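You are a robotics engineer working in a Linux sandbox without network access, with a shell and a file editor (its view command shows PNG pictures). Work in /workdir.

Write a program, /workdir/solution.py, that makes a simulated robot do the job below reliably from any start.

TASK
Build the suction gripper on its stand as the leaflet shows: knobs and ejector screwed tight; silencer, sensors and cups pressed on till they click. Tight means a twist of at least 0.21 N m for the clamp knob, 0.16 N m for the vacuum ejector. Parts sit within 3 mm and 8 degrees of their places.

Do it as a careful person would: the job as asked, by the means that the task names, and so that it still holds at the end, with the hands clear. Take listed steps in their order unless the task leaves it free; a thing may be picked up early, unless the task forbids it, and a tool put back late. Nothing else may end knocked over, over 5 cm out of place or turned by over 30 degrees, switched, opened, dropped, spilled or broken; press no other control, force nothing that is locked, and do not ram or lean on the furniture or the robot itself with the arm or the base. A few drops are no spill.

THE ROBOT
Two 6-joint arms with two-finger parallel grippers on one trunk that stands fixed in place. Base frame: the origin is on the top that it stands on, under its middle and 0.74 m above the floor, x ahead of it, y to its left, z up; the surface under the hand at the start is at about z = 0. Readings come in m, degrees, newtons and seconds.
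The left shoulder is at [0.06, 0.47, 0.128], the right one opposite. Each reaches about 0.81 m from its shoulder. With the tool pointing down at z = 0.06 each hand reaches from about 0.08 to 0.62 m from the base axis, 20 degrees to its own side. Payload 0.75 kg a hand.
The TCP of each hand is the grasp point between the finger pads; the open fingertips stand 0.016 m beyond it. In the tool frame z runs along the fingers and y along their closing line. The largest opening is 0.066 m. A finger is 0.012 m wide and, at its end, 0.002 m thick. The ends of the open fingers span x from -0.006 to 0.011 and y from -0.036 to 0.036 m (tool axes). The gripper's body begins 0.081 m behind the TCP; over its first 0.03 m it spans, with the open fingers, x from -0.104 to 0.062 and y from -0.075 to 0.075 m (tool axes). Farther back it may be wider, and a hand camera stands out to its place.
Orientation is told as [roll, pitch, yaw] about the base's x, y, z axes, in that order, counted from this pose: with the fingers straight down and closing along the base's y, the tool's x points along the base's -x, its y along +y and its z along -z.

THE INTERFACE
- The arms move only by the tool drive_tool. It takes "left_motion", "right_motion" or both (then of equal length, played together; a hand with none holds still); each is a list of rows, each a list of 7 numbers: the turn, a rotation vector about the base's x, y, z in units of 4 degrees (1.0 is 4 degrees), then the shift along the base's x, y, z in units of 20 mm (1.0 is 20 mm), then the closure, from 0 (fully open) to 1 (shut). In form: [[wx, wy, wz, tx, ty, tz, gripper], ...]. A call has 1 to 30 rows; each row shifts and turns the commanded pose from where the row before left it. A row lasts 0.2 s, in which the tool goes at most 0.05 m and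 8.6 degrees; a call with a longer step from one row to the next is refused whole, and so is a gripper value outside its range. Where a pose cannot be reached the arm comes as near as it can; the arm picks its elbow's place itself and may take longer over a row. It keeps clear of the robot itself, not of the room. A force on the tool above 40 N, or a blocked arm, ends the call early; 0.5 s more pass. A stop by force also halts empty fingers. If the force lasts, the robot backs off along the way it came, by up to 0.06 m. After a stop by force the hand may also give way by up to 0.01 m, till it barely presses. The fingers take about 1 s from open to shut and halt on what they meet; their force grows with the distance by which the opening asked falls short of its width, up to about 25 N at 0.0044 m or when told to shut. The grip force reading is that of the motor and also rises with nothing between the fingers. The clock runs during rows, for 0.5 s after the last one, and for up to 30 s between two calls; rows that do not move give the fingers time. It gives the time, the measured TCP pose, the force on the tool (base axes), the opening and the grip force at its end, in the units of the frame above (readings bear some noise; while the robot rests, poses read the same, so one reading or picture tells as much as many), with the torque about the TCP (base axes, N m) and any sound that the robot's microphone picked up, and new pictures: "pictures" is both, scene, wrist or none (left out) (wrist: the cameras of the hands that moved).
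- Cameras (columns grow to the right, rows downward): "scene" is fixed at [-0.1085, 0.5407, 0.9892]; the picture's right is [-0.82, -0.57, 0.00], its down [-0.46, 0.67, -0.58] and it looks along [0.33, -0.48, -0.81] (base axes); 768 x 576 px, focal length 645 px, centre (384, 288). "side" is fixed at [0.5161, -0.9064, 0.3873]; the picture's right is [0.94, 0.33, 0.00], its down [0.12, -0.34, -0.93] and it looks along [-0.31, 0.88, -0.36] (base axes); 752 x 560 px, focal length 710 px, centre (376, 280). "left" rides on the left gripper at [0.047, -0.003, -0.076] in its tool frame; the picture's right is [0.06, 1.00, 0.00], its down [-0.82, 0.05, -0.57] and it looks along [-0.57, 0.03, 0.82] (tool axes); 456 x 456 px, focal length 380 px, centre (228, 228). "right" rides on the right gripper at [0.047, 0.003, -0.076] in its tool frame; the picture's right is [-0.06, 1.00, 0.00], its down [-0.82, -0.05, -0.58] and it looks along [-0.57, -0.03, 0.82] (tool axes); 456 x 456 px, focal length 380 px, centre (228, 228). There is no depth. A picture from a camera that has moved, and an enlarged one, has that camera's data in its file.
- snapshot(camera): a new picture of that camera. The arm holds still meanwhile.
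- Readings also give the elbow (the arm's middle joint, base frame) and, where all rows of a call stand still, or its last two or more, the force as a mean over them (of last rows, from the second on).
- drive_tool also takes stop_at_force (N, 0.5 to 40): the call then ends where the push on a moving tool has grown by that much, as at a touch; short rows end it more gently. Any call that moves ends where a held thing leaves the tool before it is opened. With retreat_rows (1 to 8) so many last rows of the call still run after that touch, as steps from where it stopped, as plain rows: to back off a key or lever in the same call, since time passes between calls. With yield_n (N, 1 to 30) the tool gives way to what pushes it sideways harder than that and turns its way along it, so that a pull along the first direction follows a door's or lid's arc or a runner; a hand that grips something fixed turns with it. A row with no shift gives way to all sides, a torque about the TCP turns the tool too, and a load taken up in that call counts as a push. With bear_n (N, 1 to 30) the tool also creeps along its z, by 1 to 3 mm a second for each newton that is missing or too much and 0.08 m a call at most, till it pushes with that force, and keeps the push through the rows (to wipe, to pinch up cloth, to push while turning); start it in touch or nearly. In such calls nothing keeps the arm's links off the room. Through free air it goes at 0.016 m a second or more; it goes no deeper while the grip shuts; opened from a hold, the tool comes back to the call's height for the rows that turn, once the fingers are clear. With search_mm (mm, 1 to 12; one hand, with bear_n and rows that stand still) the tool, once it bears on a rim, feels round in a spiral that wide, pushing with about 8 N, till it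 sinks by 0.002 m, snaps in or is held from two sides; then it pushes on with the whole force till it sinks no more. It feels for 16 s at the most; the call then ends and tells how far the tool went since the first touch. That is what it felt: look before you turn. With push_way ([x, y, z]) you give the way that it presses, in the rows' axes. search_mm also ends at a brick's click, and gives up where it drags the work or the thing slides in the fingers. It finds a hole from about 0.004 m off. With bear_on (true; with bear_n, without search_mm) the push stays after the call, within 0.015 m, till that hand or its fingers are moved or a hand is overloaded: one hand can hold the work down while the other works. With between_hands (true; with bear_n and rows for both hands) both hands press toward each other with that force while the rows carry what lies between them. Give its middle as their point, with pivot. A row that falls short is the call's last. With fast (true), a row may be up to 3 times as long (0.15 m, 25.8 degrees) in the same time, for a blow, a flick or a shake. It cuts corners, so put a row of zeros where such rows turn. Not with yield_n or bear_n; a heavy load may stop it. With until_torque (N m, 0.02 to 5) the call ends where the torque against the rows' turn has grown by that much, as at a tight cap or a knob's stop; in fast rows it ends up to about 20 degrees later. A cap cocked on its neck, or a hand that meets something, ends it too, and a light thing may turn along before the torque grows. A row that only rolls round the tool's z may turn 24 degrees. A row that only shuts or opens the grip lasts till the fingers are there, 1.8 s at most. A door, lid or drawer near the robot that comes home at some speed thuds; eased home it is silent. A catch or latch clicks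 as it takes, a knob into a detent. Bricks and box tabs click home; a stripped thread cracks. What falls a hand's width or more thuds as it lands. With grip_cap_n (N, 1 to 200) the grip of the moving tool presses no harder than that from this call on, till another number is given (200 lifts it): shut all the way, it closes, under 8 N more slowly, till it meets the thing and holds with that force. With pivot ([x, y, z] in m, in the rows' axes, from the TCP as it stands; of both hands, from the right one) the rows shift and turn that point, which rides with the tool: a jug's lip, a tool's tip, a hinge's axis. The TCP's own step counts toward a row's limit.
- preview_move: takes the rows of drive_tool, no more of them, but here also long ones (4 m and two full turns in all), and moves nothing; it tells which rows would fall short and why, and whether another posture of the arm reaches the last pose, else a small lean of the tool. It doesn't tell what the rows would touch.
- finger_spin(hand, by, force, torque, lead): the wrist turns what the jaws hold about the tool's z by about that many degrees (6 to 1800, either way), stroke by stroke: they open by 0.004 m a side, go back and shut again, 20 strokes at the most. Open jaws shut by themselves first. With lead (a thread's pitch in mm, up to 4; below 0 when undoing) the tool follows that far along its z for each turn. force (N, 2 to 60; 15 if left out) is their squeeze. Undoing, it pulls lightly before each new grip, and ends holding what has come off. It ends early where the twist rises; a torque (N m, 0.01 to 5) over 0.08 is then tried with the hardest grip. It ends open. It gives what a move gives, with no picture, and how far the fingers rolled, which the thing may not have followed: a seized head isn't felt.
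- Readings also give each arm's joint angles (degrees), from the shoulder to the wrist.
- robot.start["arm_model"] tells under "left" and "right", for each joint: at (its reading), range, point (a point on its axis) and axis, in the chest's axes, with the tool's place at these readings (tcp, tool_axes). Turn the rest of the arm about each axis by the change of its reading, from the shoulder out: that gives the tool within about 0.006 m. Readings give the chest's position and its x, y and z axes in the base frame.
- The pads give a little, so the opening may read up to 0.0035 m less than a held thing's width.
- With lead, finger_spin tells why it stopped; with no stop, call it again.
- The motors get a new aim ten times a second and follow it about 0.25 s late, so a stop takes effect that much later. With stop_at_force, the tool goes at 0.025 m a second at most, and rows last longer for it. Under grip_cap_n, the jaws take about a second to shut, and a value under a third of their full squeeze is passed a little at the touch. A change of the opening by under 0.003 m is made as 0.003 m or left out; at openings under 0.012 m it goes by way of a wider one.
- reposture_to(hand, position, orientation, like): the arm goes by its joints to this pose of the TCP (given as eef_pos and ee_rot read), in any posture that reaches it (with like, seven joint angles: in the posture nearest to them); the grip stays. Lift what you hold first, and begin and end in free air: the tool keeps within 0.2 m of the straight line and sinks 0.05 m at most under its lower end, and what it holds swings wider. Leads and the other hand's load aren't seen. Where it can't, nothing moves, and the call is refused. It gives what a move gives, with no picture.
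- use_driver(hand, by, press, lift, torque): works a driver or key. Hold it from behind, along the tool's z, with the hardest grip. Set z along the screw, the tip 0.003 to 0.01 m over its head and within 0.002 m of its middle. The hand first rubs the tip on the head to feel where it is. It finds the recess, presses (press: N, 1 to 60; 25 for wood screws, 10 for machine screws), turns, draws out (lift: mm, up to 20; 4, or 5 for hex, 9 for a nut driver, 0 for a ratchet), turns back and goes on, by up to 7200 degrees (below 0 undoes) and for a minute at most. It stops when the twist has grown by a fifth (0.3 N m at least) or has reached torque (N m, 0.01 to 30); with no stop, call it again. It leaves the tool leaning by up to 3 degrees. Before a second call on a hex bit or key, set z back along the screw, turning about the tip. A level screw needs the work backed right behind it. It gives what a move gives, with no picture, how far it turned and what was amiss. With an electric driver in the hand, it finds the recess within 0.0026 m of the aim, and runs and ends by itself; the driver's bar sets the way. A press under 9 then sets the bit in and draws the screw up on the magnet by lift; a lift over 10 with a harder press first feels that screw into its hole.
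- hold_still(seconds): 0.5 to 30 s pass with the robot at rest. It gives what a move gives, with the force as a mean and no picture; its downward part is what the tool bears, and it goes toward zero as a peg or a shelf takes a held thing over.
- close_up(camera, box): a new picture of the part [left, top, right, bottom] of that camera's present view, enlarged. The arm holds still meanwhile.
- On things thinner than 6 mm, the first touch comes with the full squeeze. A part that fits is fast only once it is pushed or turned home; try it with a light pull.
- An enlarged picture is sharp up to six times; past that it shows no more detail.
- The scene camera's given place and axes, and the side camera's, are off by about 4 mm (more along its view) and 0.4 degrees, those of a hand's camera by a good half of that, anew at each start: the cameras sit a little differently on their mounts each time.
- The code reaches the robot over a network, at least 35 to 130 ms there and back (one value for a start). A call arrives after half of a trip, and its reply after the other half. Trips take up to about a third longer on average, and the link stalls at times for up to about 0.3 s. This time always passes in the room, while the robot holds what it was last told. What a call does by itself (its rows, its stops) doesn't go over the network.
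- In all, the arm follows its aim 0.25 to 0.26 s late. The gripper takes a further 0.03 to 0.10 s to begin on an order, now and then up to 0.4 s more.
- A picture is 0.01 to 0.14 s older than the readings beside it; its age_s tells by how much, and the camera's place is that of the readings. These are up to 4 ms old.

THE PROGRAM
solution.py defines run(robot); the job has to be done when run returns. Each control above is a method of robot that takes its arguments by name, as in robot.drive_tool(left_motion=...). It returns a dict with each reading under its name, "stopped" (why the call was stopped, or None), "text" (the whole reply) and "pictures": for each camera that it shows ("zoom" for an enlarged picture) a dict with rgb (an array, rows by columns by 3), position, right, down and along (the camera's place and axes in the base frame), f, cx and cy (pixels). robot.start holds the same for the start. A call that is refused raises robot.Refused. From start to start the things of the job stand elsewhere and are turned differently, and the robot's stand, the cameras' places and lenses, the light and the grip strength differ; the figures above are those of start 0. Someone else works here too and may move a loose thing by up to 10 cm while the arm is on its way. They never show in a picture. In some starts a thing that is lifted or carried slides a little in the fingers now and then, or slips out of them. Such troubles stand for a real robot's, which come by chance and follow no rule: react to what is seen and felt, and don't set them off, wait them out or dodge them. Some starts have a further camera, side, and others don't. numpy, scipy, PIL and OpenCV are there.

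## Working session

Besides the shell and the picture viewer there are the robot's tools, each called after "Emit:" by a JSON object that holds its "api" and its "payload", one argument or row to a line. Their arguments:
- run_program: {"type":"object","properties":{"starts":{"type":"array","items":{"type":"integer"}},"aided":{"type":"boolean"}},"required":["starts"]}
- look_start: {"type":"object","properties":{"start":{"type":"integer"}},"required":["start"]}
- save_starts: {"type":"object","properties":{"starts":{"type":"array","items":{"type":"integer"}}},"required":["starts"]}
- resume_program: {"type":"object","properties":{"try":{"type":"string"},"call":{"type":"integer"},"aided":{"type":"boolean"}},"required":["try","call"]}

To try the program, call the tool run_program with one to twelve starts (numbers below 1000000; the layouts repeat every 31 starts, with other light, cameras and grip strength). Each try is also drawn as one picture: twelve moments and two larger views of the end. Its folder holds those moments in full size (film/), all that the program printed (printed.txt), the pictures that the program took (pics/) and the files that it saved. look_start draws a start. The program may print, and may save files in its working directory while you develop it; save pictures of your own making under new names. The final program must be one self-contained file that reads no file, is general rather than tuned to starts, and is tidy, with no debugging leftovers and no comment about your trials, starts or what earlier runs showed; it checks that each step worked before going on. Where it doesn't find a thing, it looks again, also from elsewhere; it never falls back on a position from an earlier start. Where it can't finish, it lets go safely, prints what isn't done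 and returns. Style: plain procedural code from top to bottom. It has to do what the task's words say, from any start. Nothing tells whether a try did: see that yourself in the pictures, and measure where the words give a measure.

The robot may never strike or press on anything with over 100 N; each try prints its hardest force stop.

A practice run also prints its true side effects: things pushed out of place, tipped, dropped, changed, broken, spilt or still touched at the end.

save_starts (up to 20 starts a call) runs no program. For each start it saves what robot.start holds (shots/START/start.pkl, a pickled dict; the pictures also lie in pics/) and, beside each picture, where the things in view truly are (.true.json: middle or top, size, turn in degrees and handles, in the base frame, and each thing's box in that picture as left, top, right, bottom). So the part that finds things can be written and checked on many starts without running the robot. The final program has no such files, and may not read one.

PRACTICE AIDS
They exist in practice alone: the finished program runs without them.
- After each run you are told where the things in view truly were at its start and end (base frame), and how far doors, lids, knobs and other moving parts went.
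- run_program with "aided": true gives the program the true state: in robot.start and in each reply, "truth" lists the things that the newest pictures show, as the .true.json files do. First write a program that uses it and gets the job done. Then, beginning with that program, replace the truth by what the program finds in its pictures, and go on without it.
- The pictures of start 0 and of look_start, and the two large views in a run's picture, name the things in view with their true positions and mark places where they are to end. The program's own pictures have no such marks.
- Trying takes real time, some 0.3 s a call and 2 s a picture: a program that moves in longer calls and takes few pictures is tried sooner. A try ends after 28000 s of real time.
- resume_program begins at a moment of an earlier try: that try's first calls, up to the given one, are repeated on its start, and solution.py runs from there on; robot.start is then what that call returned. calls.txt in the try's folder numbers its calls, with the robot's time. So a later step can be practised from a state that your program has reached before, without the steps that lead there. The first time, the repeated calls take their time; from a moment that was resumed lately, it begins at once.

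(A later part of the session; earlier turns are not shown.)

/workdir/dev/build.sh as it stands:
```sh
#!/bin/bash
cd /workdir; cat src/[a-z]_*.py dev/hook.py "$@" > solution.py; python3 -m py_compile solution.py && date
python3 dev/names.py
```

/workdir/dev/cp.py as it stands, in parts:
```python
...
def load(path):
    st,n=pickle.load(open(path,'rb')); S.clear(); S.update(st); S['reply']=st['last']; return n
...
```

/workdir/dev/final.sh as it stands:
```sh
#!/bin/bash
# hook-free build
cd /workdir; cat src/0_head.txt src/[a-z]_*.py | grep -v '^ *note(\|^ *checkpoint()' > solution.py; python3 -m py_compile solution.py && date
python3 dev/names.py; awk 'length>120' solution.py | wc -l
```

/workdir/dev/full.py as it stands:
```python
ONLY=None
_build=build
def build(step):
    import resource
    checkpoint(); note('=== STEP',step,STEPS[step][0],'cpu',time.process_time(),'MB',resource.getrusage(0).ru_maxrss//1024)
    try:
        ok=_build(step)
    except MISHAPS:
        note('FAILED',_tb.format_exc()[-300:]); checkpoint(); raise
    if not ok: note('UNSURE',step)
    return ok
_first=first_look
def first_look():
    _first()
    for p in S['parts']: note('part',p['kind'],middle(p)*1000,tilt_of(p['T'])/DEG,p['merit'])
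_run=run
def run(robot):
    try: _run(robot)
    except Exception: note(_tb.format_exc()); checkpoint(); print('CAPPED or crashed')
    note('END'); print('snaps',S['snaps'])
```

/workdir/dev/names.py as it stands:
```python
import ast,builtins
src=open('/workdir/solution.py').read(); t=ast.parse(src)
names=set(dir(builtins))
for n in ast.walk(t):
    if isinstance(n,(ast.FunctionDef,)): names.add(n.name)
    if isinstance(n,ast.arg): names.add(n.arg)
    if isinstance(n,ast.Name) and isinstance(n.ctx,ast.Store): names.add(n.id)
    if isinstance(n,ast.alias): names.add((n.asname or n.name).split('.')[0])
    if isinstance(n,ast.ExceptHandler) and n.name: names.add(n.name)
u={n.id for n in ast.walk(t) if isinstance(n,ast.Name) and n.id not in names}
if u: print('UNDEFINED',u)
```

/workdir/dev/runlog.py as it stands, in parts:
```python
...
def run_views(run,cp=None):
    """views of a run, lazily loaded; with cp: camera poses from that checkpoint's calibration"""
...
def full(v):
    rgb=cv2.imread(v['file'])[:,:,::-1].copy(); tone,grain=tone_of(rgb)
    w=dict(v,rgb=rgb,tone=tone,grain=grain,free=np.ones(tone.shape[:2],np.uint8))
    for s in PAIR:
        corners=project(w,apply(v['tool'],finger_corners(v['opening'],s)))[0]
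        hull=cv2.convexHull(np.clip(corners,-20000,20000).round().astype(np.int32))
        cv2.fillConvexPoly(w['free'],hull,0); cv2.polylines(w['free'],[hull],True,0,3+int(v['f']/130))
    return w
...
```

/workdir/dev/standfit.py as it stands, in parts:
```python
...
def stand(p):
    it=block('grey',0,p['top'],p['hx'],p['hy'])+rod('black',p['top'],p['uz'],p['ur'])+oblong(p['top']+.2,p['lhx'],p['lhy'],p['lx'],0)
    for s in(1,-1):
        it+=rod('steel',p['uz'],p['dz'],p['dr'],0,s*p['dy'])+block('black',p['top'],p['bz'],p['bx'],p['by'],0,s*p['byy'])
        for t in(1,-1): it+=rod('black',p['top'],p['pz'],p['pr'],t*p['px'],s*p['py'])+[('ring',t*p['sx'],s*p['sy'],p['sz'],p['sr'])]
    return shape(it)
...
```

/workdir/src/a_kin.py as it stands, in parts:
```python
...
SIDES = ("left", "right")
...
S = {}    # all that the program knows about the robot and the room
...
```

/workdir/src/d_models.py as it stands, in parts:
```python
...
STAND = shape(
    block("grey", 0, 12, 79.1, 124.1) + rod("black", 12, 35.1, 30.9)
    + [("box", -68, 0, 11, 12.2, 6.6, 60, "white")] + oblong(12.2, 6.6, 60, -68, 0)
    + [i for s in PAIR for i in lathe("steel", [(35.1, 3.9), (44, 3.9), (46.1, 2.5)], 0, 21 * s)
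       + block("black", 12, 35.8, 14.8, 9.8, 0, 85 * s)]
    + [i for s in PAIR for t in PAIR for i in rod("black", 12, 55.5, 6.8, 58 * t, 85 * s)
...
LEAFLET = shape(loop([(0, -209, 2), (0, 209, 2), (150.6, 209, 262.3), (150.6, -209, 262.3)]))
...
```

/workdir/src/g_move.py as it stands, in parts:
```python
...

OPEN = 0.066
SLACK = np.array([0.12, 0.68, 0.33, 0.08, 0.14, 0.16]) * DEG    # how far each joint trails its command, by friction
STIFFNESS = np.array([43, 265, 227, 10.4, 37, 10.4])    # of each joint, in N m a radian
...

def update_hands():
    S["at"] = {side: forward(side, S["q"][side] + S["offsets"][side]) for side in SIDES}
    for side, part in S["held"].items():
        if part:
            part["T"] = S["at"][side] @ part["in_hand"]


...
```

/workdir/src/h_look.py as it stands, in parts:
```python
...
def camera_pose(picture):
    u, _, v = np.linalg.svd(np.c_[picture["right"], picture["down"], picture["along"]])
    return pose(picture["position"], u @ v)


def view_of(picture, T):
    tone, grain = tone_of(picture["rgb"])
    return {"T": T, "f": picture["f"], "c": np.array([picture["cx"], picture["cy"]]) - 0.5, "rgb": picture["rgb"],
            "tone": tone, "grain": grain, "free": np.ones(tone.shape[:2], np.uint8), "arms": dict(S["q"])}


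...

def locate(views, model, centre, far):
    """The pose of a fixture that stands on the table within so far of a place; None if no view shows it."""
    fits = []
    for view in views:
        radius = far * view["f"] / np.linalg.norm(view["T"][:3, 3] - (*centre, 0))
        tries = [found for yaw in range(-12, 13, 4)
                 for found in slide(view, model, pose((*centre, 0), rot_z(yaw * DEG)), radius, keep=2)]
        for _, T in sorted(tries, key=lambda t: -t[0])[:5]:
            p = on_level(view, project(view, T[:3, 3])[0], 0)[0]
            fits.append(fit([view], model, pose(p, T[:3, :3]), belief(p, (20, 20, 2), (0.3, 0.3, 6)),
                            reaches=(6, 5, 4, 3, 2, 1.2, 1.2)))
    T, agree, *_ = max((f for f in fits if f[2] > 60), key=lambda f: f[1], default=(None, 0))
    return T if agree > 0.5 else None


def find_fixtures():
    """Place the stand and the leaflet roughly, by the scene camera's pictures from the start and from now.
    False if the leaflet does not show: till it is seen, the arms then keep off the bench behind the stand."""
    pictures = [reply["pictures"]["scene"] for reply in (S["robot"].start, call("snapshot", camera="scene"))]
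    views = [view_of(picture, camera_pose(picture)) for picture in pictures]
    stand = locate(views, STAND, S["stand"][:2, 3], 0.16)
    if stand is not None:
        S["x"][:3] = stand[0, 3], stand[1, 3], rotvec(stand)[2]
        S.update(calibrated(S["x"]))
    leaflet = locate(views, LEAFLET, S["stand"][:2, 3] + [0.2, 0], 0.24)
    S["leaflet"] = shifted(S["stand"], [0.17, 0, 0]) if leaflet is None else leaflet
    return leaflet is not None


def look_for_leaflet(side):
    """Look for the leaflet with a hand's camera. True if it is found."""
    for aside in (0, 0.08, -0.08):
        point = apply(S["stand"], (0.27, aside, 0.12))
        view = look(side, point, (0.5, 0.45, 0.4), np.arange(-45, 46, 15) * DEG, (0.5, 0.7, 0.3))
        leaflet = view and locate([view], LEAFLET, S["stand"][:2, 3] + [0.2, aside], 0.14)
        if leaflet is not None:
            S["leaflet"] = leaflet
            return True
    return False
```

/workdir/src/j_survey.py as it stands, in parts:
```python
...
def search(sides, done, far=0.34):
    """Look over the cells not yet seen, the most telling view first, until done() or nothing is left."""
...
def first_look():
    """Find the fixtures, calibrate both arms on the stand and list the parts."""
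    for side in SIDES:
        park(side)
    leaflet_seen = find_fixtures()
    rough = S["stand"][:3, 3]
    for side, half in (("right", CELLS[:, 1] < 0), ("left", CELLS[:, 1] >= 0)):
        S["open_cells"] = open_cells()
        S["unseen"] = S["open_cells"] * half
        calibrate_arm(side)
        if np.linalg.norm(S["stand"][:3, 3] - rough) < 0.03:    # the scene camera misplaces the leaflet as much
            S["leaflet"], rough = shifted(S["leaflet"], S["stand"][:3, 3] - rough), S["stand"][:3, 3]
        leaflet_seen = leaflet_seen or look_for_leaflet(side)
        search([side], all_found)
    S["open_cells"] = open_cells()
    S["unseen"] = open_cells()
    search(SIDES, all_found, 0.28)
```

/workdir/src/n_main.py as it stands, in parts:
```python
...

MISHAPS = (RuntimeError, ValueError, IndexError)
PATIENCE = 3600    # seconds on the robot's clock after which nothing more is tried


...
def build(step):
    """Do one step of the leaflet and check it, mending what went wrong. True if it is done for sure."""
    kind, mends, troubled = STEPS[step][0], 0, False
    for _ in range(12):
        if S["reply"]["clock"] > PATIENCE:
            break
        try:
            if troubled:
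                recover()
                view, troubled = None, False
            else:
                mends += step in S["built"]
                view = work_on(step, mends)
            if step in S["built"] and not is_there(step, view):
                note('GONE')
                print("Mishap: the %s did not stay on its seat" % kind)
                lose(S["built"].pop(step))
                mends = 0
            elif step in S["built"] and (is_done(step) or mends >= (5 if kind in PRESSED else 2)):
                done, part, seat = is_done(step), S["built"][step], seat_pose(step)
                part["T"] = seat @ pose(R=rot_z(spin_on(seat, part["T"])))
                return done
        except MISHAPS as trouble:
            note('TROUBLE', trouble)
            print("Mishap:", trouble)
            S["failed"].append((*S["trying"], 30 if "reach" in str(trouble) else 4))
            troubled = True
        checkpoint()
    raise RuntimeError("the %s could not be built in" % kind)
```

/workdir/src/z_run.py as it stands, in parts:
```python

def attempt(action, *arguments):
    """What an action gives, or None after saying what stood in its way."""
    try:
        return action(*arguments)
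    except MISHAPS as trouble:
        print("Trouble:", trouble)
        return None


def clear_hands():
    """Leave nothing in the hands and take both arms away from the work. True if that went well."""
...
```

View /workdir/tmp/a.png

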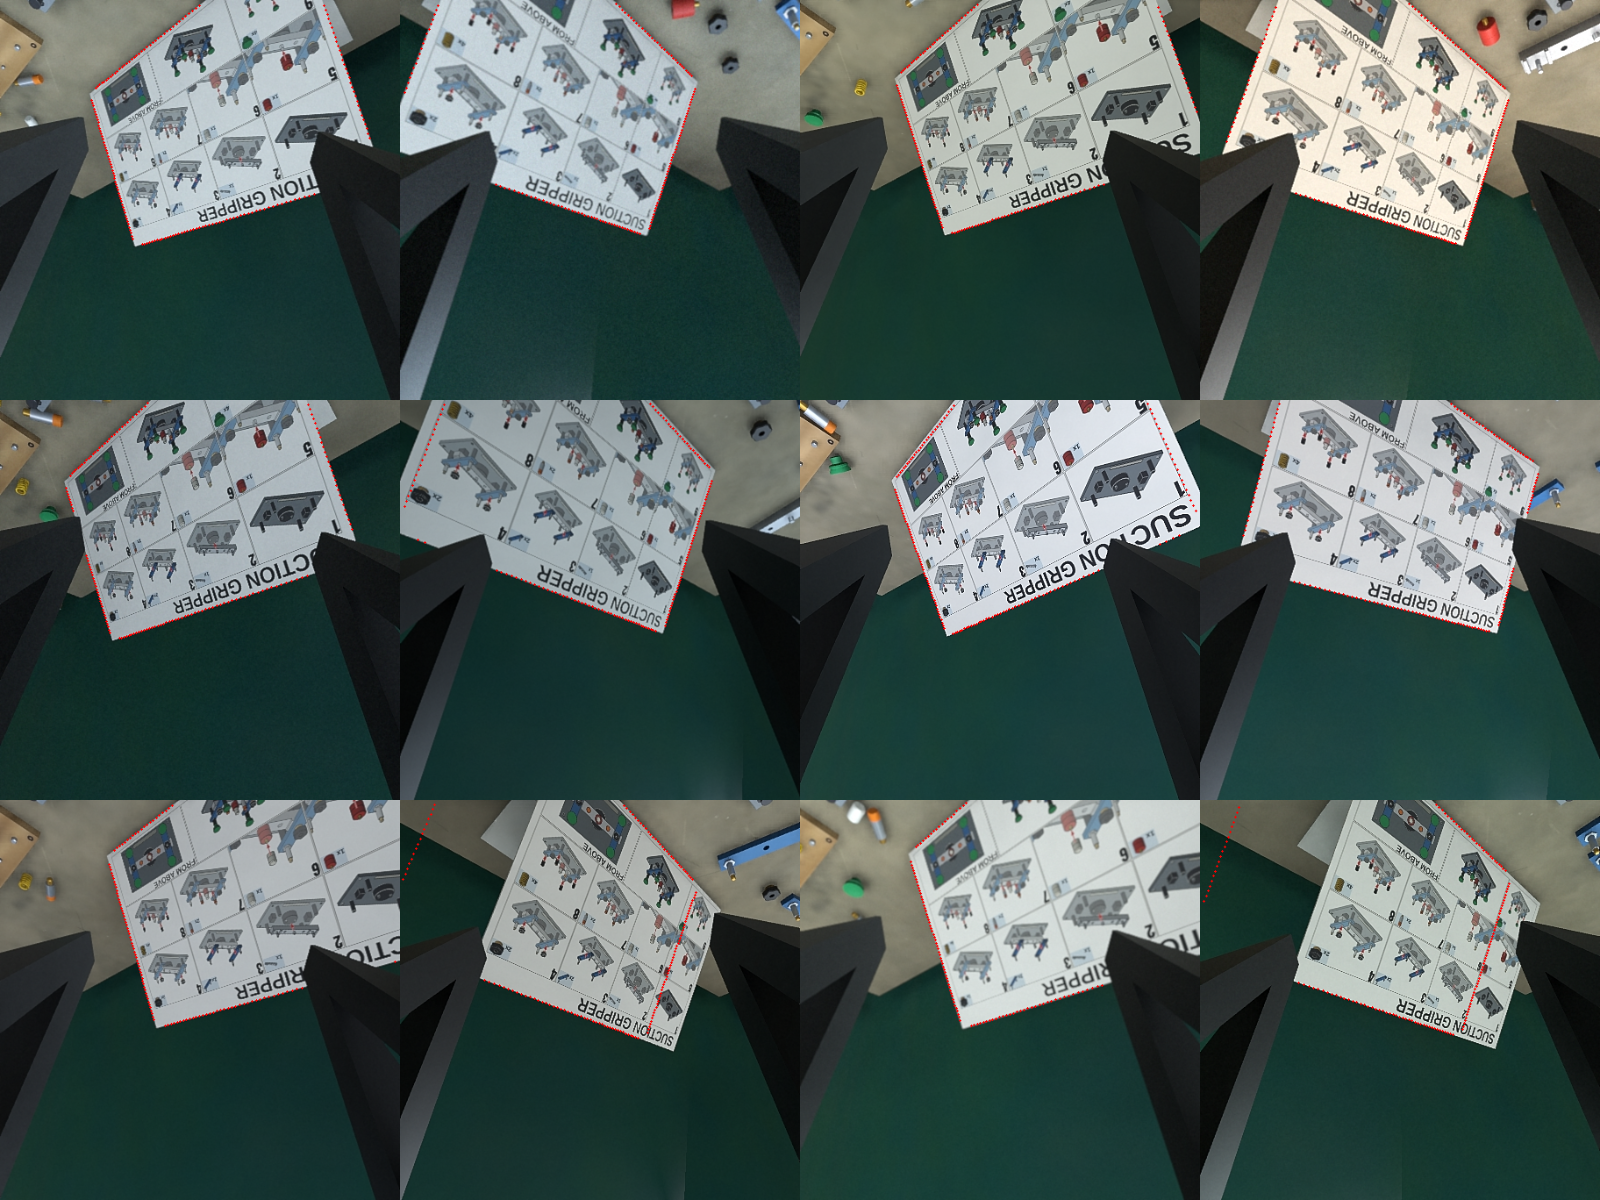

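```bash
cd /workdir && python3 - <<'EOF'
def sub(path, a, b):
    s = open(path).read(); assert s.count(a) == 1, (path, a[:40], s.count(a)); open(path, 'w').write(s.replace(a, b))
f='src/h_look.py'
sub(f,'''def locate(views, model, centre, far):
    """The pose of a fixture that stands on the table within so far of a place; None if no view shows it."""
    fits = []
    for view in views:
''','''def locate(views, model, centres, far, least=0.5):
    """The pose of a fixture that stands on the table within so far of some places; None if no view shows it."""
    fits = []
    for view, centre in [(view, centre) for view in views for centre in centres]:
''')
sub(f,'return T if agree > 0.5 else None','return T if agree > least else None')
sub(f,'locate(views, STAND, S["stand"][:2, 3], 0.16)','locate(views, STAND, [S["stand"][:2, 3]], 0.16)')
sub(f,'locate(views, LEAFLET, S["stand"][:2, 3] + [0.2, 0], 0.24)','locate(views, LEAFLET, [S["stand"][:2, 3] + [0.2, 0]], 0.24)')
sub(f,'''    for aside in (0, 0.08, -0.08):
        point''','''    centres = [S["stand"][:2, 3] + [0.2, y] for y in np.arange(-3, 4) * 0.04]
    for aside in (0, 0.08, -0.08):
        point''')
sub(f,'locate([view], LEAFLET, S["stand"][:2, 3] + [0.2, aside], 0.14)','locate([view], LEAFLET, centres, 0.08, 0.88)')
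EOF
cd dev && cat > lf3.py <<'EOF'
from runlog import *
for run in sorted(glob.glob('/workdir/runs/033_*')):
    vs=run_views(run)
    for side in SIDES:
        v=[v for v in vs if v['side']==side][-1]; w=full(v); st=v['fx']['stand']; t=time.time()
        T=locate([w],LEAFLET,[st[:2, 3] + [0.2, y] for y in np.arange(-3, 4) * 0.04],0.08,0.88)
        print(run[-3:],side,None if T is None else ((T[:2,3]-st[:2,3])*1000).round(),round(time.time()-t,1))
for r in sorted(sum([glob.glob('/workdir/runs/%s_start*' % a) for a in ('026','031','032')], [])):
    views=[]
    for f in sorted(glob.glob(r + '/pics/*_scene.png'))[:2]:
        p = json.load(open(f[:-4] + '.json')); p['rgb'] = cv2.imread(f)[:,:,::-1].copy(); S['q']={}
        views.append(view_of(p,camera_pose(p)))
    st=locate(views,STAND,[np.array([.3,0])],.16); lf=locate(views,LEAFLET,[st[:2,3]+[.2,0]],.24)
    print(r[-3:],(st[:2,3]*1000).round(),None if lf is None else ((lf[:2,3]-st[:2,3])*1000).round(),end=' | ')
EOF
python3 lf3.py
```

```text
158 left [219. -12.] 0.3
158 right [220. -16.] 0.3
182 left [213.  12.] 0.3
182 right [214.  10.] 0.3
188 left [174. -20.] 0.3
188 right [172. -24.] 0.3
193 left [180.  15.] 0.3
193 right [180.  17.] 0.3
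198 left [210.  73.] 0.3
198 right [209.  75.] 0.3
227 left [197.  86.] 0.3
227 right [195.  89.] 0.3
158 [323.  53.] [221. -10.] | 161 [262.  17.] [224.  37.] | 164 [325. -40.] [190.  -9.] | 173 [308. -34.] [217.  16.] | 174 [320. -32.] [207.  -8.] | 176 [322. -44.] [174. -13.] | 178 [315. -37.] [193. -12.] | 181 [228.  68.] [219.  18.] | 182 [276.  87.] [231.  11.] | 183 [326.  57.] [212. -37.] | 184 [308. -30.] [192. -36.] | 185 [263.  70.] [206.  -2.] | 188 [282.   5.] [183. -32.] | 191 [320. -31.] [216.  94.] | 193 [328.  59.] [182.  12.] | 195 [323. -35.] [186. -10.] | 197 [322.  55.] [218.  30.] | 198 [323. -38.] [210.  72.] | 200 [326.  52.] [184.  46.] | 201 [319. 115.] [224.  27.] | 203 [228. 116.] [202. -52.] | 207 [325. -48.] [171. -16.] | 210 [309.  66.] [218. -16.] | 211 [263. 115.] [233. -57.] | 217 [278.  17.] [193. -17.] | 218 [331. -48.] [186.  29.] | 220 [317.  62.] [218. -17.] | 221 [273. 106.] [233. -15.] | 223 [272.  12.] [225.  35.] | 225 [310. -36.] [203.  21.] | 227 [313.  19.] [198.  93.] | 230 [275.  52.] [225. -77.] | 233 [265. 114.] [203.  20.] | 235 [326. -44.] [223.  16.] | 236 [313. -32.] [208.  -9.] | 237 [309.  42.] [214. -45.] | 
```

```bash
cd /workdir && python3 - <<'EOF'
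def sub(path, a, b):
    s = open(path).read(); assert s.count(a) == 1, (path, a[:40], s.count(a)); open(path, 'w').write(s.replace(a, b))
f='src/h_look.py'
sub(f,'''    False if the leaflet does not show: till it is seen, the arms then keep off the bench behind the stand."""''','''    As long as the leaflet is not seen, the arms keep off the bench behind the stand."""''')
sub(f,'''    return leaflet is not None


def look_for''','''

def look_for''')
sub(f,'''"""Look for the leaflet with a hand's camera. True if it is found."""''','''"""Measure the leaflet's place with a hand's camera. True if it is found."""''')
f='src/j_survey.py'
sub(f,'''    leaflet_seen = find_fixtures()
    rough = S["stand"][:3, 3]
''','''    find_fixtures()
    rough, leaflet_seen = S["stand"][:3, 3], False
''')
sub(f,"# the scene camera misplaces the leaflet as much","# the leaflet was misplaced by as much")
EOF
sed -n '/^def locate/,$p' src/h_look.py; sed -n '/^def open_cells/,$p' src/j_survey.py; bash dev/final.sh && bash dev/build.sh dev/full.py
```

```text
def locate(views, model, centres, far, least=0.5):
    """The pose of a fixture that stands on the table within so far of some places; None if no view shows it."""
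    fits = []
    for view, centre in [(view, centre) for view in views for centre in centres]:
        radius = far * view["f"] / np.linalg.norm(view["T"][:3, 3] - (*centre, 0))
        tries = [found for yaw in range(-12, 13, 4)
                 for found in slide(view, model, pose((*centre, 0), rot_z(yaw * DEG)), radius, keep=2)]
        for _, T in sorted(tries, key=lambda t: -t[0])[:5]:
            p = on_level(view, project(view, T[:3, 3])[0], 0)[0]
            fits.append(fit([view], model, pose(p, T[:3, :3]), belief(p, (20, 20, 2), (0.3, 0.3, 6)),
                            reaches=(6, 5, 4, 3, 2, 1.2, 1.2)))
    T, agree, *_ = max((f for f in fits if f[2] > 60), key=lambda f: f[1], default=(None, 0))
    return T if agree > least else None


def find_fixtures():
    """Place the stand and the leaflet roughly, by the scene camera's pictures from the start and from now.
    As long as the leaflet is not seen, the arms keep off the bench behind the stand."""
    pictures = [reply["pictures"]["scene"] for reply in (S["robot"].start, call("snapshot", camera="scene"))]
    views = [view_of(picture, camera_pose(picture)) for picture in pictures]
    stand = locate(views, STAND, [S["stand"][:2, 3]], 0.16)
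    if stand is not None:
        S["x"][:3] = stand[0, 3], stand[1, 3], rotvec(stand)[2]
        S.update(calibrated(S["x"]))
    leaflet = locate(views, LEAFLET, [S["stand"][:2, 3] + [0.2, 0]], 0.24)
    S["leaflet"] = shifted(S["stand"], [0.17, 0, 0]) if leaflet is None else leaflet


def look_for_leaflet(side):
    """Measure the leaflet's place with a hand's camera. True if it is found."""
    centres = [S["stand"][:2, 3] + [0.2, y] for y in np.arange(-3, 4) * 0.04]
    for aside in (0, 0.08, -0.08):
        point = apply(S["stand"], (0.27, aside, 0.12))
        view = look(side, point, (0.5, 0.45, 0.4), np.arange(-45, 46, 15) * DEG, (0.5, 0.7, 0.3))
        leaflet = view and locate([view], LEAFLET, centres, 0.08, 0.88)
        if leaflet is not None:
            S["leaflet"] = leaflet
            return True
    return False

def open_cells():
    space = solids(furniture())
    return np.array([distance(space, cell[None]) > 0.008 for cell in CELLS], float)


def first_look():
    """Find the fixtures, calibrate both arms on the stand and list the parts."""
    for side in SIDES:
        park(side)
    find_fixtures()
    rough, leaflet_seen = S["stand"][:3, 3], False
    for side, half in (("right", CELLS[:, 1] < 0), ("left", CELLS[:, 1] >= 0)):
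        S["open_cells"] = open_cells()
        S["unseen"] = S["open_cells"] * half
        calibrate_arm(side)
        if np.linalg.norm(S["stand"][:3, 3] - rough) < 0.03:    # the leaflet was misplaced by as much
            S["leaflet"], rough = shifted(S["leaflet"], S["stand"][:3, 3] - rough), S["stand"][:3, 3]
        leaflet_seen = leaflet_seen or look_for_leaflet(side)
        search([side], all_found)
    S["open_cells"] = open_cells()
    S["unseen"] = open_cells()
    search(SIDES, all_found, 0.28)

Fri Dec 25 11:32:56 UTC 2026
0
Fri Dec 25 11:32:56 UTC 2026
```

```bash
cd /workdir && python3 - <<'EOF'
def sub(path, a, b):
    s = open(path).read(); assert s.count(a) == 1, (path, a[:40], s.count(a)); open(path, 'w').write(s.replace(a, b))
att='''def attempt(action, *arguments):
    """What an action gives, or None after saying what stood in its way."""
    try:
        return action(*arguments)
    except MISHAPS as trouble:
        print("Trouble:", trouble)
        return None


'''
sub('src/n_main.py', att, '')
sub('src/n_main.py', 'MISHAPS = (RuntimeError, ValueError, IndexError)\n', '')
sub('src/n_main.py', 'print("Mishap:", trouble)', 'print("Trouble:", trouble)')
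sub('src/n_main.py', 'print("Mishap: the %s did', 'print("Trouble: the %s did')
sub('src/g_move.py', 'def update_hands():', att + 'def update_hands():')
sub('src/g_move.py', 'OPEN = 0.066\n', 'MISHAPS = (RuntimeError, ValueError, IndexError)\nOPEN = 0.066\n')
f='src/j_survey.py'
sub(f,'leaflet_seen or look_for_leaflet(side)','leaflet_seen or attempt(look_for_leaflet, side)')
sub(f,'        search([side], all_found)','        attempt(search, [side], all_found)')
sub(f,'    search(SIDES, all_found, 0.28)','    attempt(search, SIDES, all_found, 0.28)')
EOF
grep -n "attempt" src/m_seat.py | head; sed -i 's/\battempt\b/tries/g' src/m_seat.py; grep -n "tries" src/m_seat.py; bash dev/final.sh && bash dev/build.sh dev/full.py
```

```text
151:    for attempt in range(8):
157:        aim = shifted(seat, 0.4 * MM * np.sqrt(attempt) * rot_z(2.4 * attempt)[0])
170:        if over_rim(side, seat) > 0 and attempt % 4 == 3 and kind not in (*PRESSED, "spring"):
174:            note('seen', attempt, *(1000 * np.array(off_seat(part, seat))), tilt_of(inv(seat) @ part["T"]) / DEG, opening(side))
176:            if centred and over_rim(side, seat) < 0 and (roundness(side) >= 0.8 or attempt > 4):
151:    for tries in range(8):
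157:        aim = shifted(seat, 0.4 * MM * np.sqrt(tries) * rot_z(2.4 * tries)[0])
170:        if over_rim(side, seat) > 0 and tries % 4 == 3 and kind not in (*PRESSED, "spring"):
174:            note('seen', tries, *(1000 * np.array(off_seat(part, seat))), tilt_of(inv(seat) @ part["T"]) / DEG, opening(side))
176:            if centred and over_rim(side, seat) < 0 and (roundness(side) >= 0.8 or tries > 4):
210:        settle(side, over_seat(side, seat, height), 1.2 * MM, tries=3)
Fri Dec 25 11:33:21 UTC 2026
0
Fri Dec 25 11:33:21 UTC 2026Traceback (most recent call last):
  File "<stdin>", line 13, in <module>
  File "<stdin>", line 2, in sub
AssertionError: ('src/n_main.py', 'def attempt(action, *arguments):\n    """', 0)
```

```bash
cd /workdir && grep -n "def attempt" src/*.py; python3 - <<'EOF'
def sub(path, a, b):
    s = open(path).read(); assert s.count(a) == 1, (path, a[:40], s.count(a)); open(path, 'w').write(s.replace(a, b))
att='''def attempt(action, *arguments):
    """What an action gives, or None after saying what stood in its way."""
    try:
        return action(*arguments)
    except MISHAPS as trouble:
        print("Trouble:", trouble)
        return None


'''
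sub('src/z_run.py', att, '')
sub('src/n_main.py', 'MISHAPS = (RuntimeError, ValueError, IndexError)\n', '')
sub('src/n_main.py', 'print("Mishap:", trouble)', 'print("Trouble:", trouble)')
sub('src/n_main.py', 'print("Mishap: the %s did', 'print("Trouble: the %s did')
sub('src/g_move.py', 'def update_hands():', att + 'def update_hands():')
sub('src/g_move.py', 'OPEN = 0.066\n', 'MISHAPS = (RuntimeError, ValueError, IndexError)\nOPEN = 0.066\n')
f='src/j_survey.py'
sub(f,'leaflet_seen or look_for_leaflet(side)','leaflet_seen or attempt(look_for_leaflet, side)')
sub(f,'        search([side], all_found)','        attempt(search, [side], all_found)')
sub(f,'    search(SIDES, all_found, 0.28)','    attempt(search, SIDES, all_found, 0.28)')
EOF
bash dev/final.sh && diff solution_032.py solution.py | grep -c '^[<>]'; python3 - <<'EOF'
import re
s=open('/workdir/solution.py').read()
print([m.start() and s[m.start()-40:m.end()+30] for m in re.finditer(r'\n\n\n\n',s)])
print([s[m.start():m.end()] for m in re.finditer(r'[^\n]\n\n(def \w+)',s)])
print(len(re.findall(r'[^\n]\n\n# -----',s)), len(re.findall(r'\n\n\n# -----',s)))
EOF
bash dev/build.sh dev/full.py
```

```text
src/z_run.py:3:def attempt(action, *arguments):
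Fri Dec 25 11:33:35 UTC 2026
0
104
[]
[')\n\ndef unit', 's\n\ndef project', 'n\n\ndef camera_pose', 'e\n\ndef fit_crooked']
6 9
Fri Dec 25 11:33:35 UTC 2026
```

```bash
cd /workdir && sed -i "s#> solution.py; python3#| perl -0pe 's/\\\\n+(\\\\n\\# -----)/\\\\n\\\\n\\\\1/g' > solution.py; python3#" dev/final.sh && cat dev/final.sh && bash dev/final.sh && python3 - <<'EOF'
import re
s=open('/workdir/solution.py').read()
print(len(re.findall(r'[^\n]\n\n# -----',s)), len(re.findall(r'[^\n]\n\n\n# -----',s)), len(re.findall(r'\n\n\n\n',s)))
EOF
bash dev/build.sh dev/full.py
```

```text
#!/bin/bash
# hook-free build
cd /workdir; cat src/0_head.txt src/[a-z]_*.py | grep -v '^ *note(\|^ *checkpoint()' | perl -0pe 's/\n+(\n# -----)/\n\n\1/g' > solution.py; python3 -m py_compile solution.py && date
python3 dev/names.py; awk 'length>120' solution.py | wc -l
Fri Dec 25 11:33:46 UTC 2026
0
0 0 0
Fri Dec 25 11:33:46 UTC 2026dev/final.sh: line 3: perl: command not found
```

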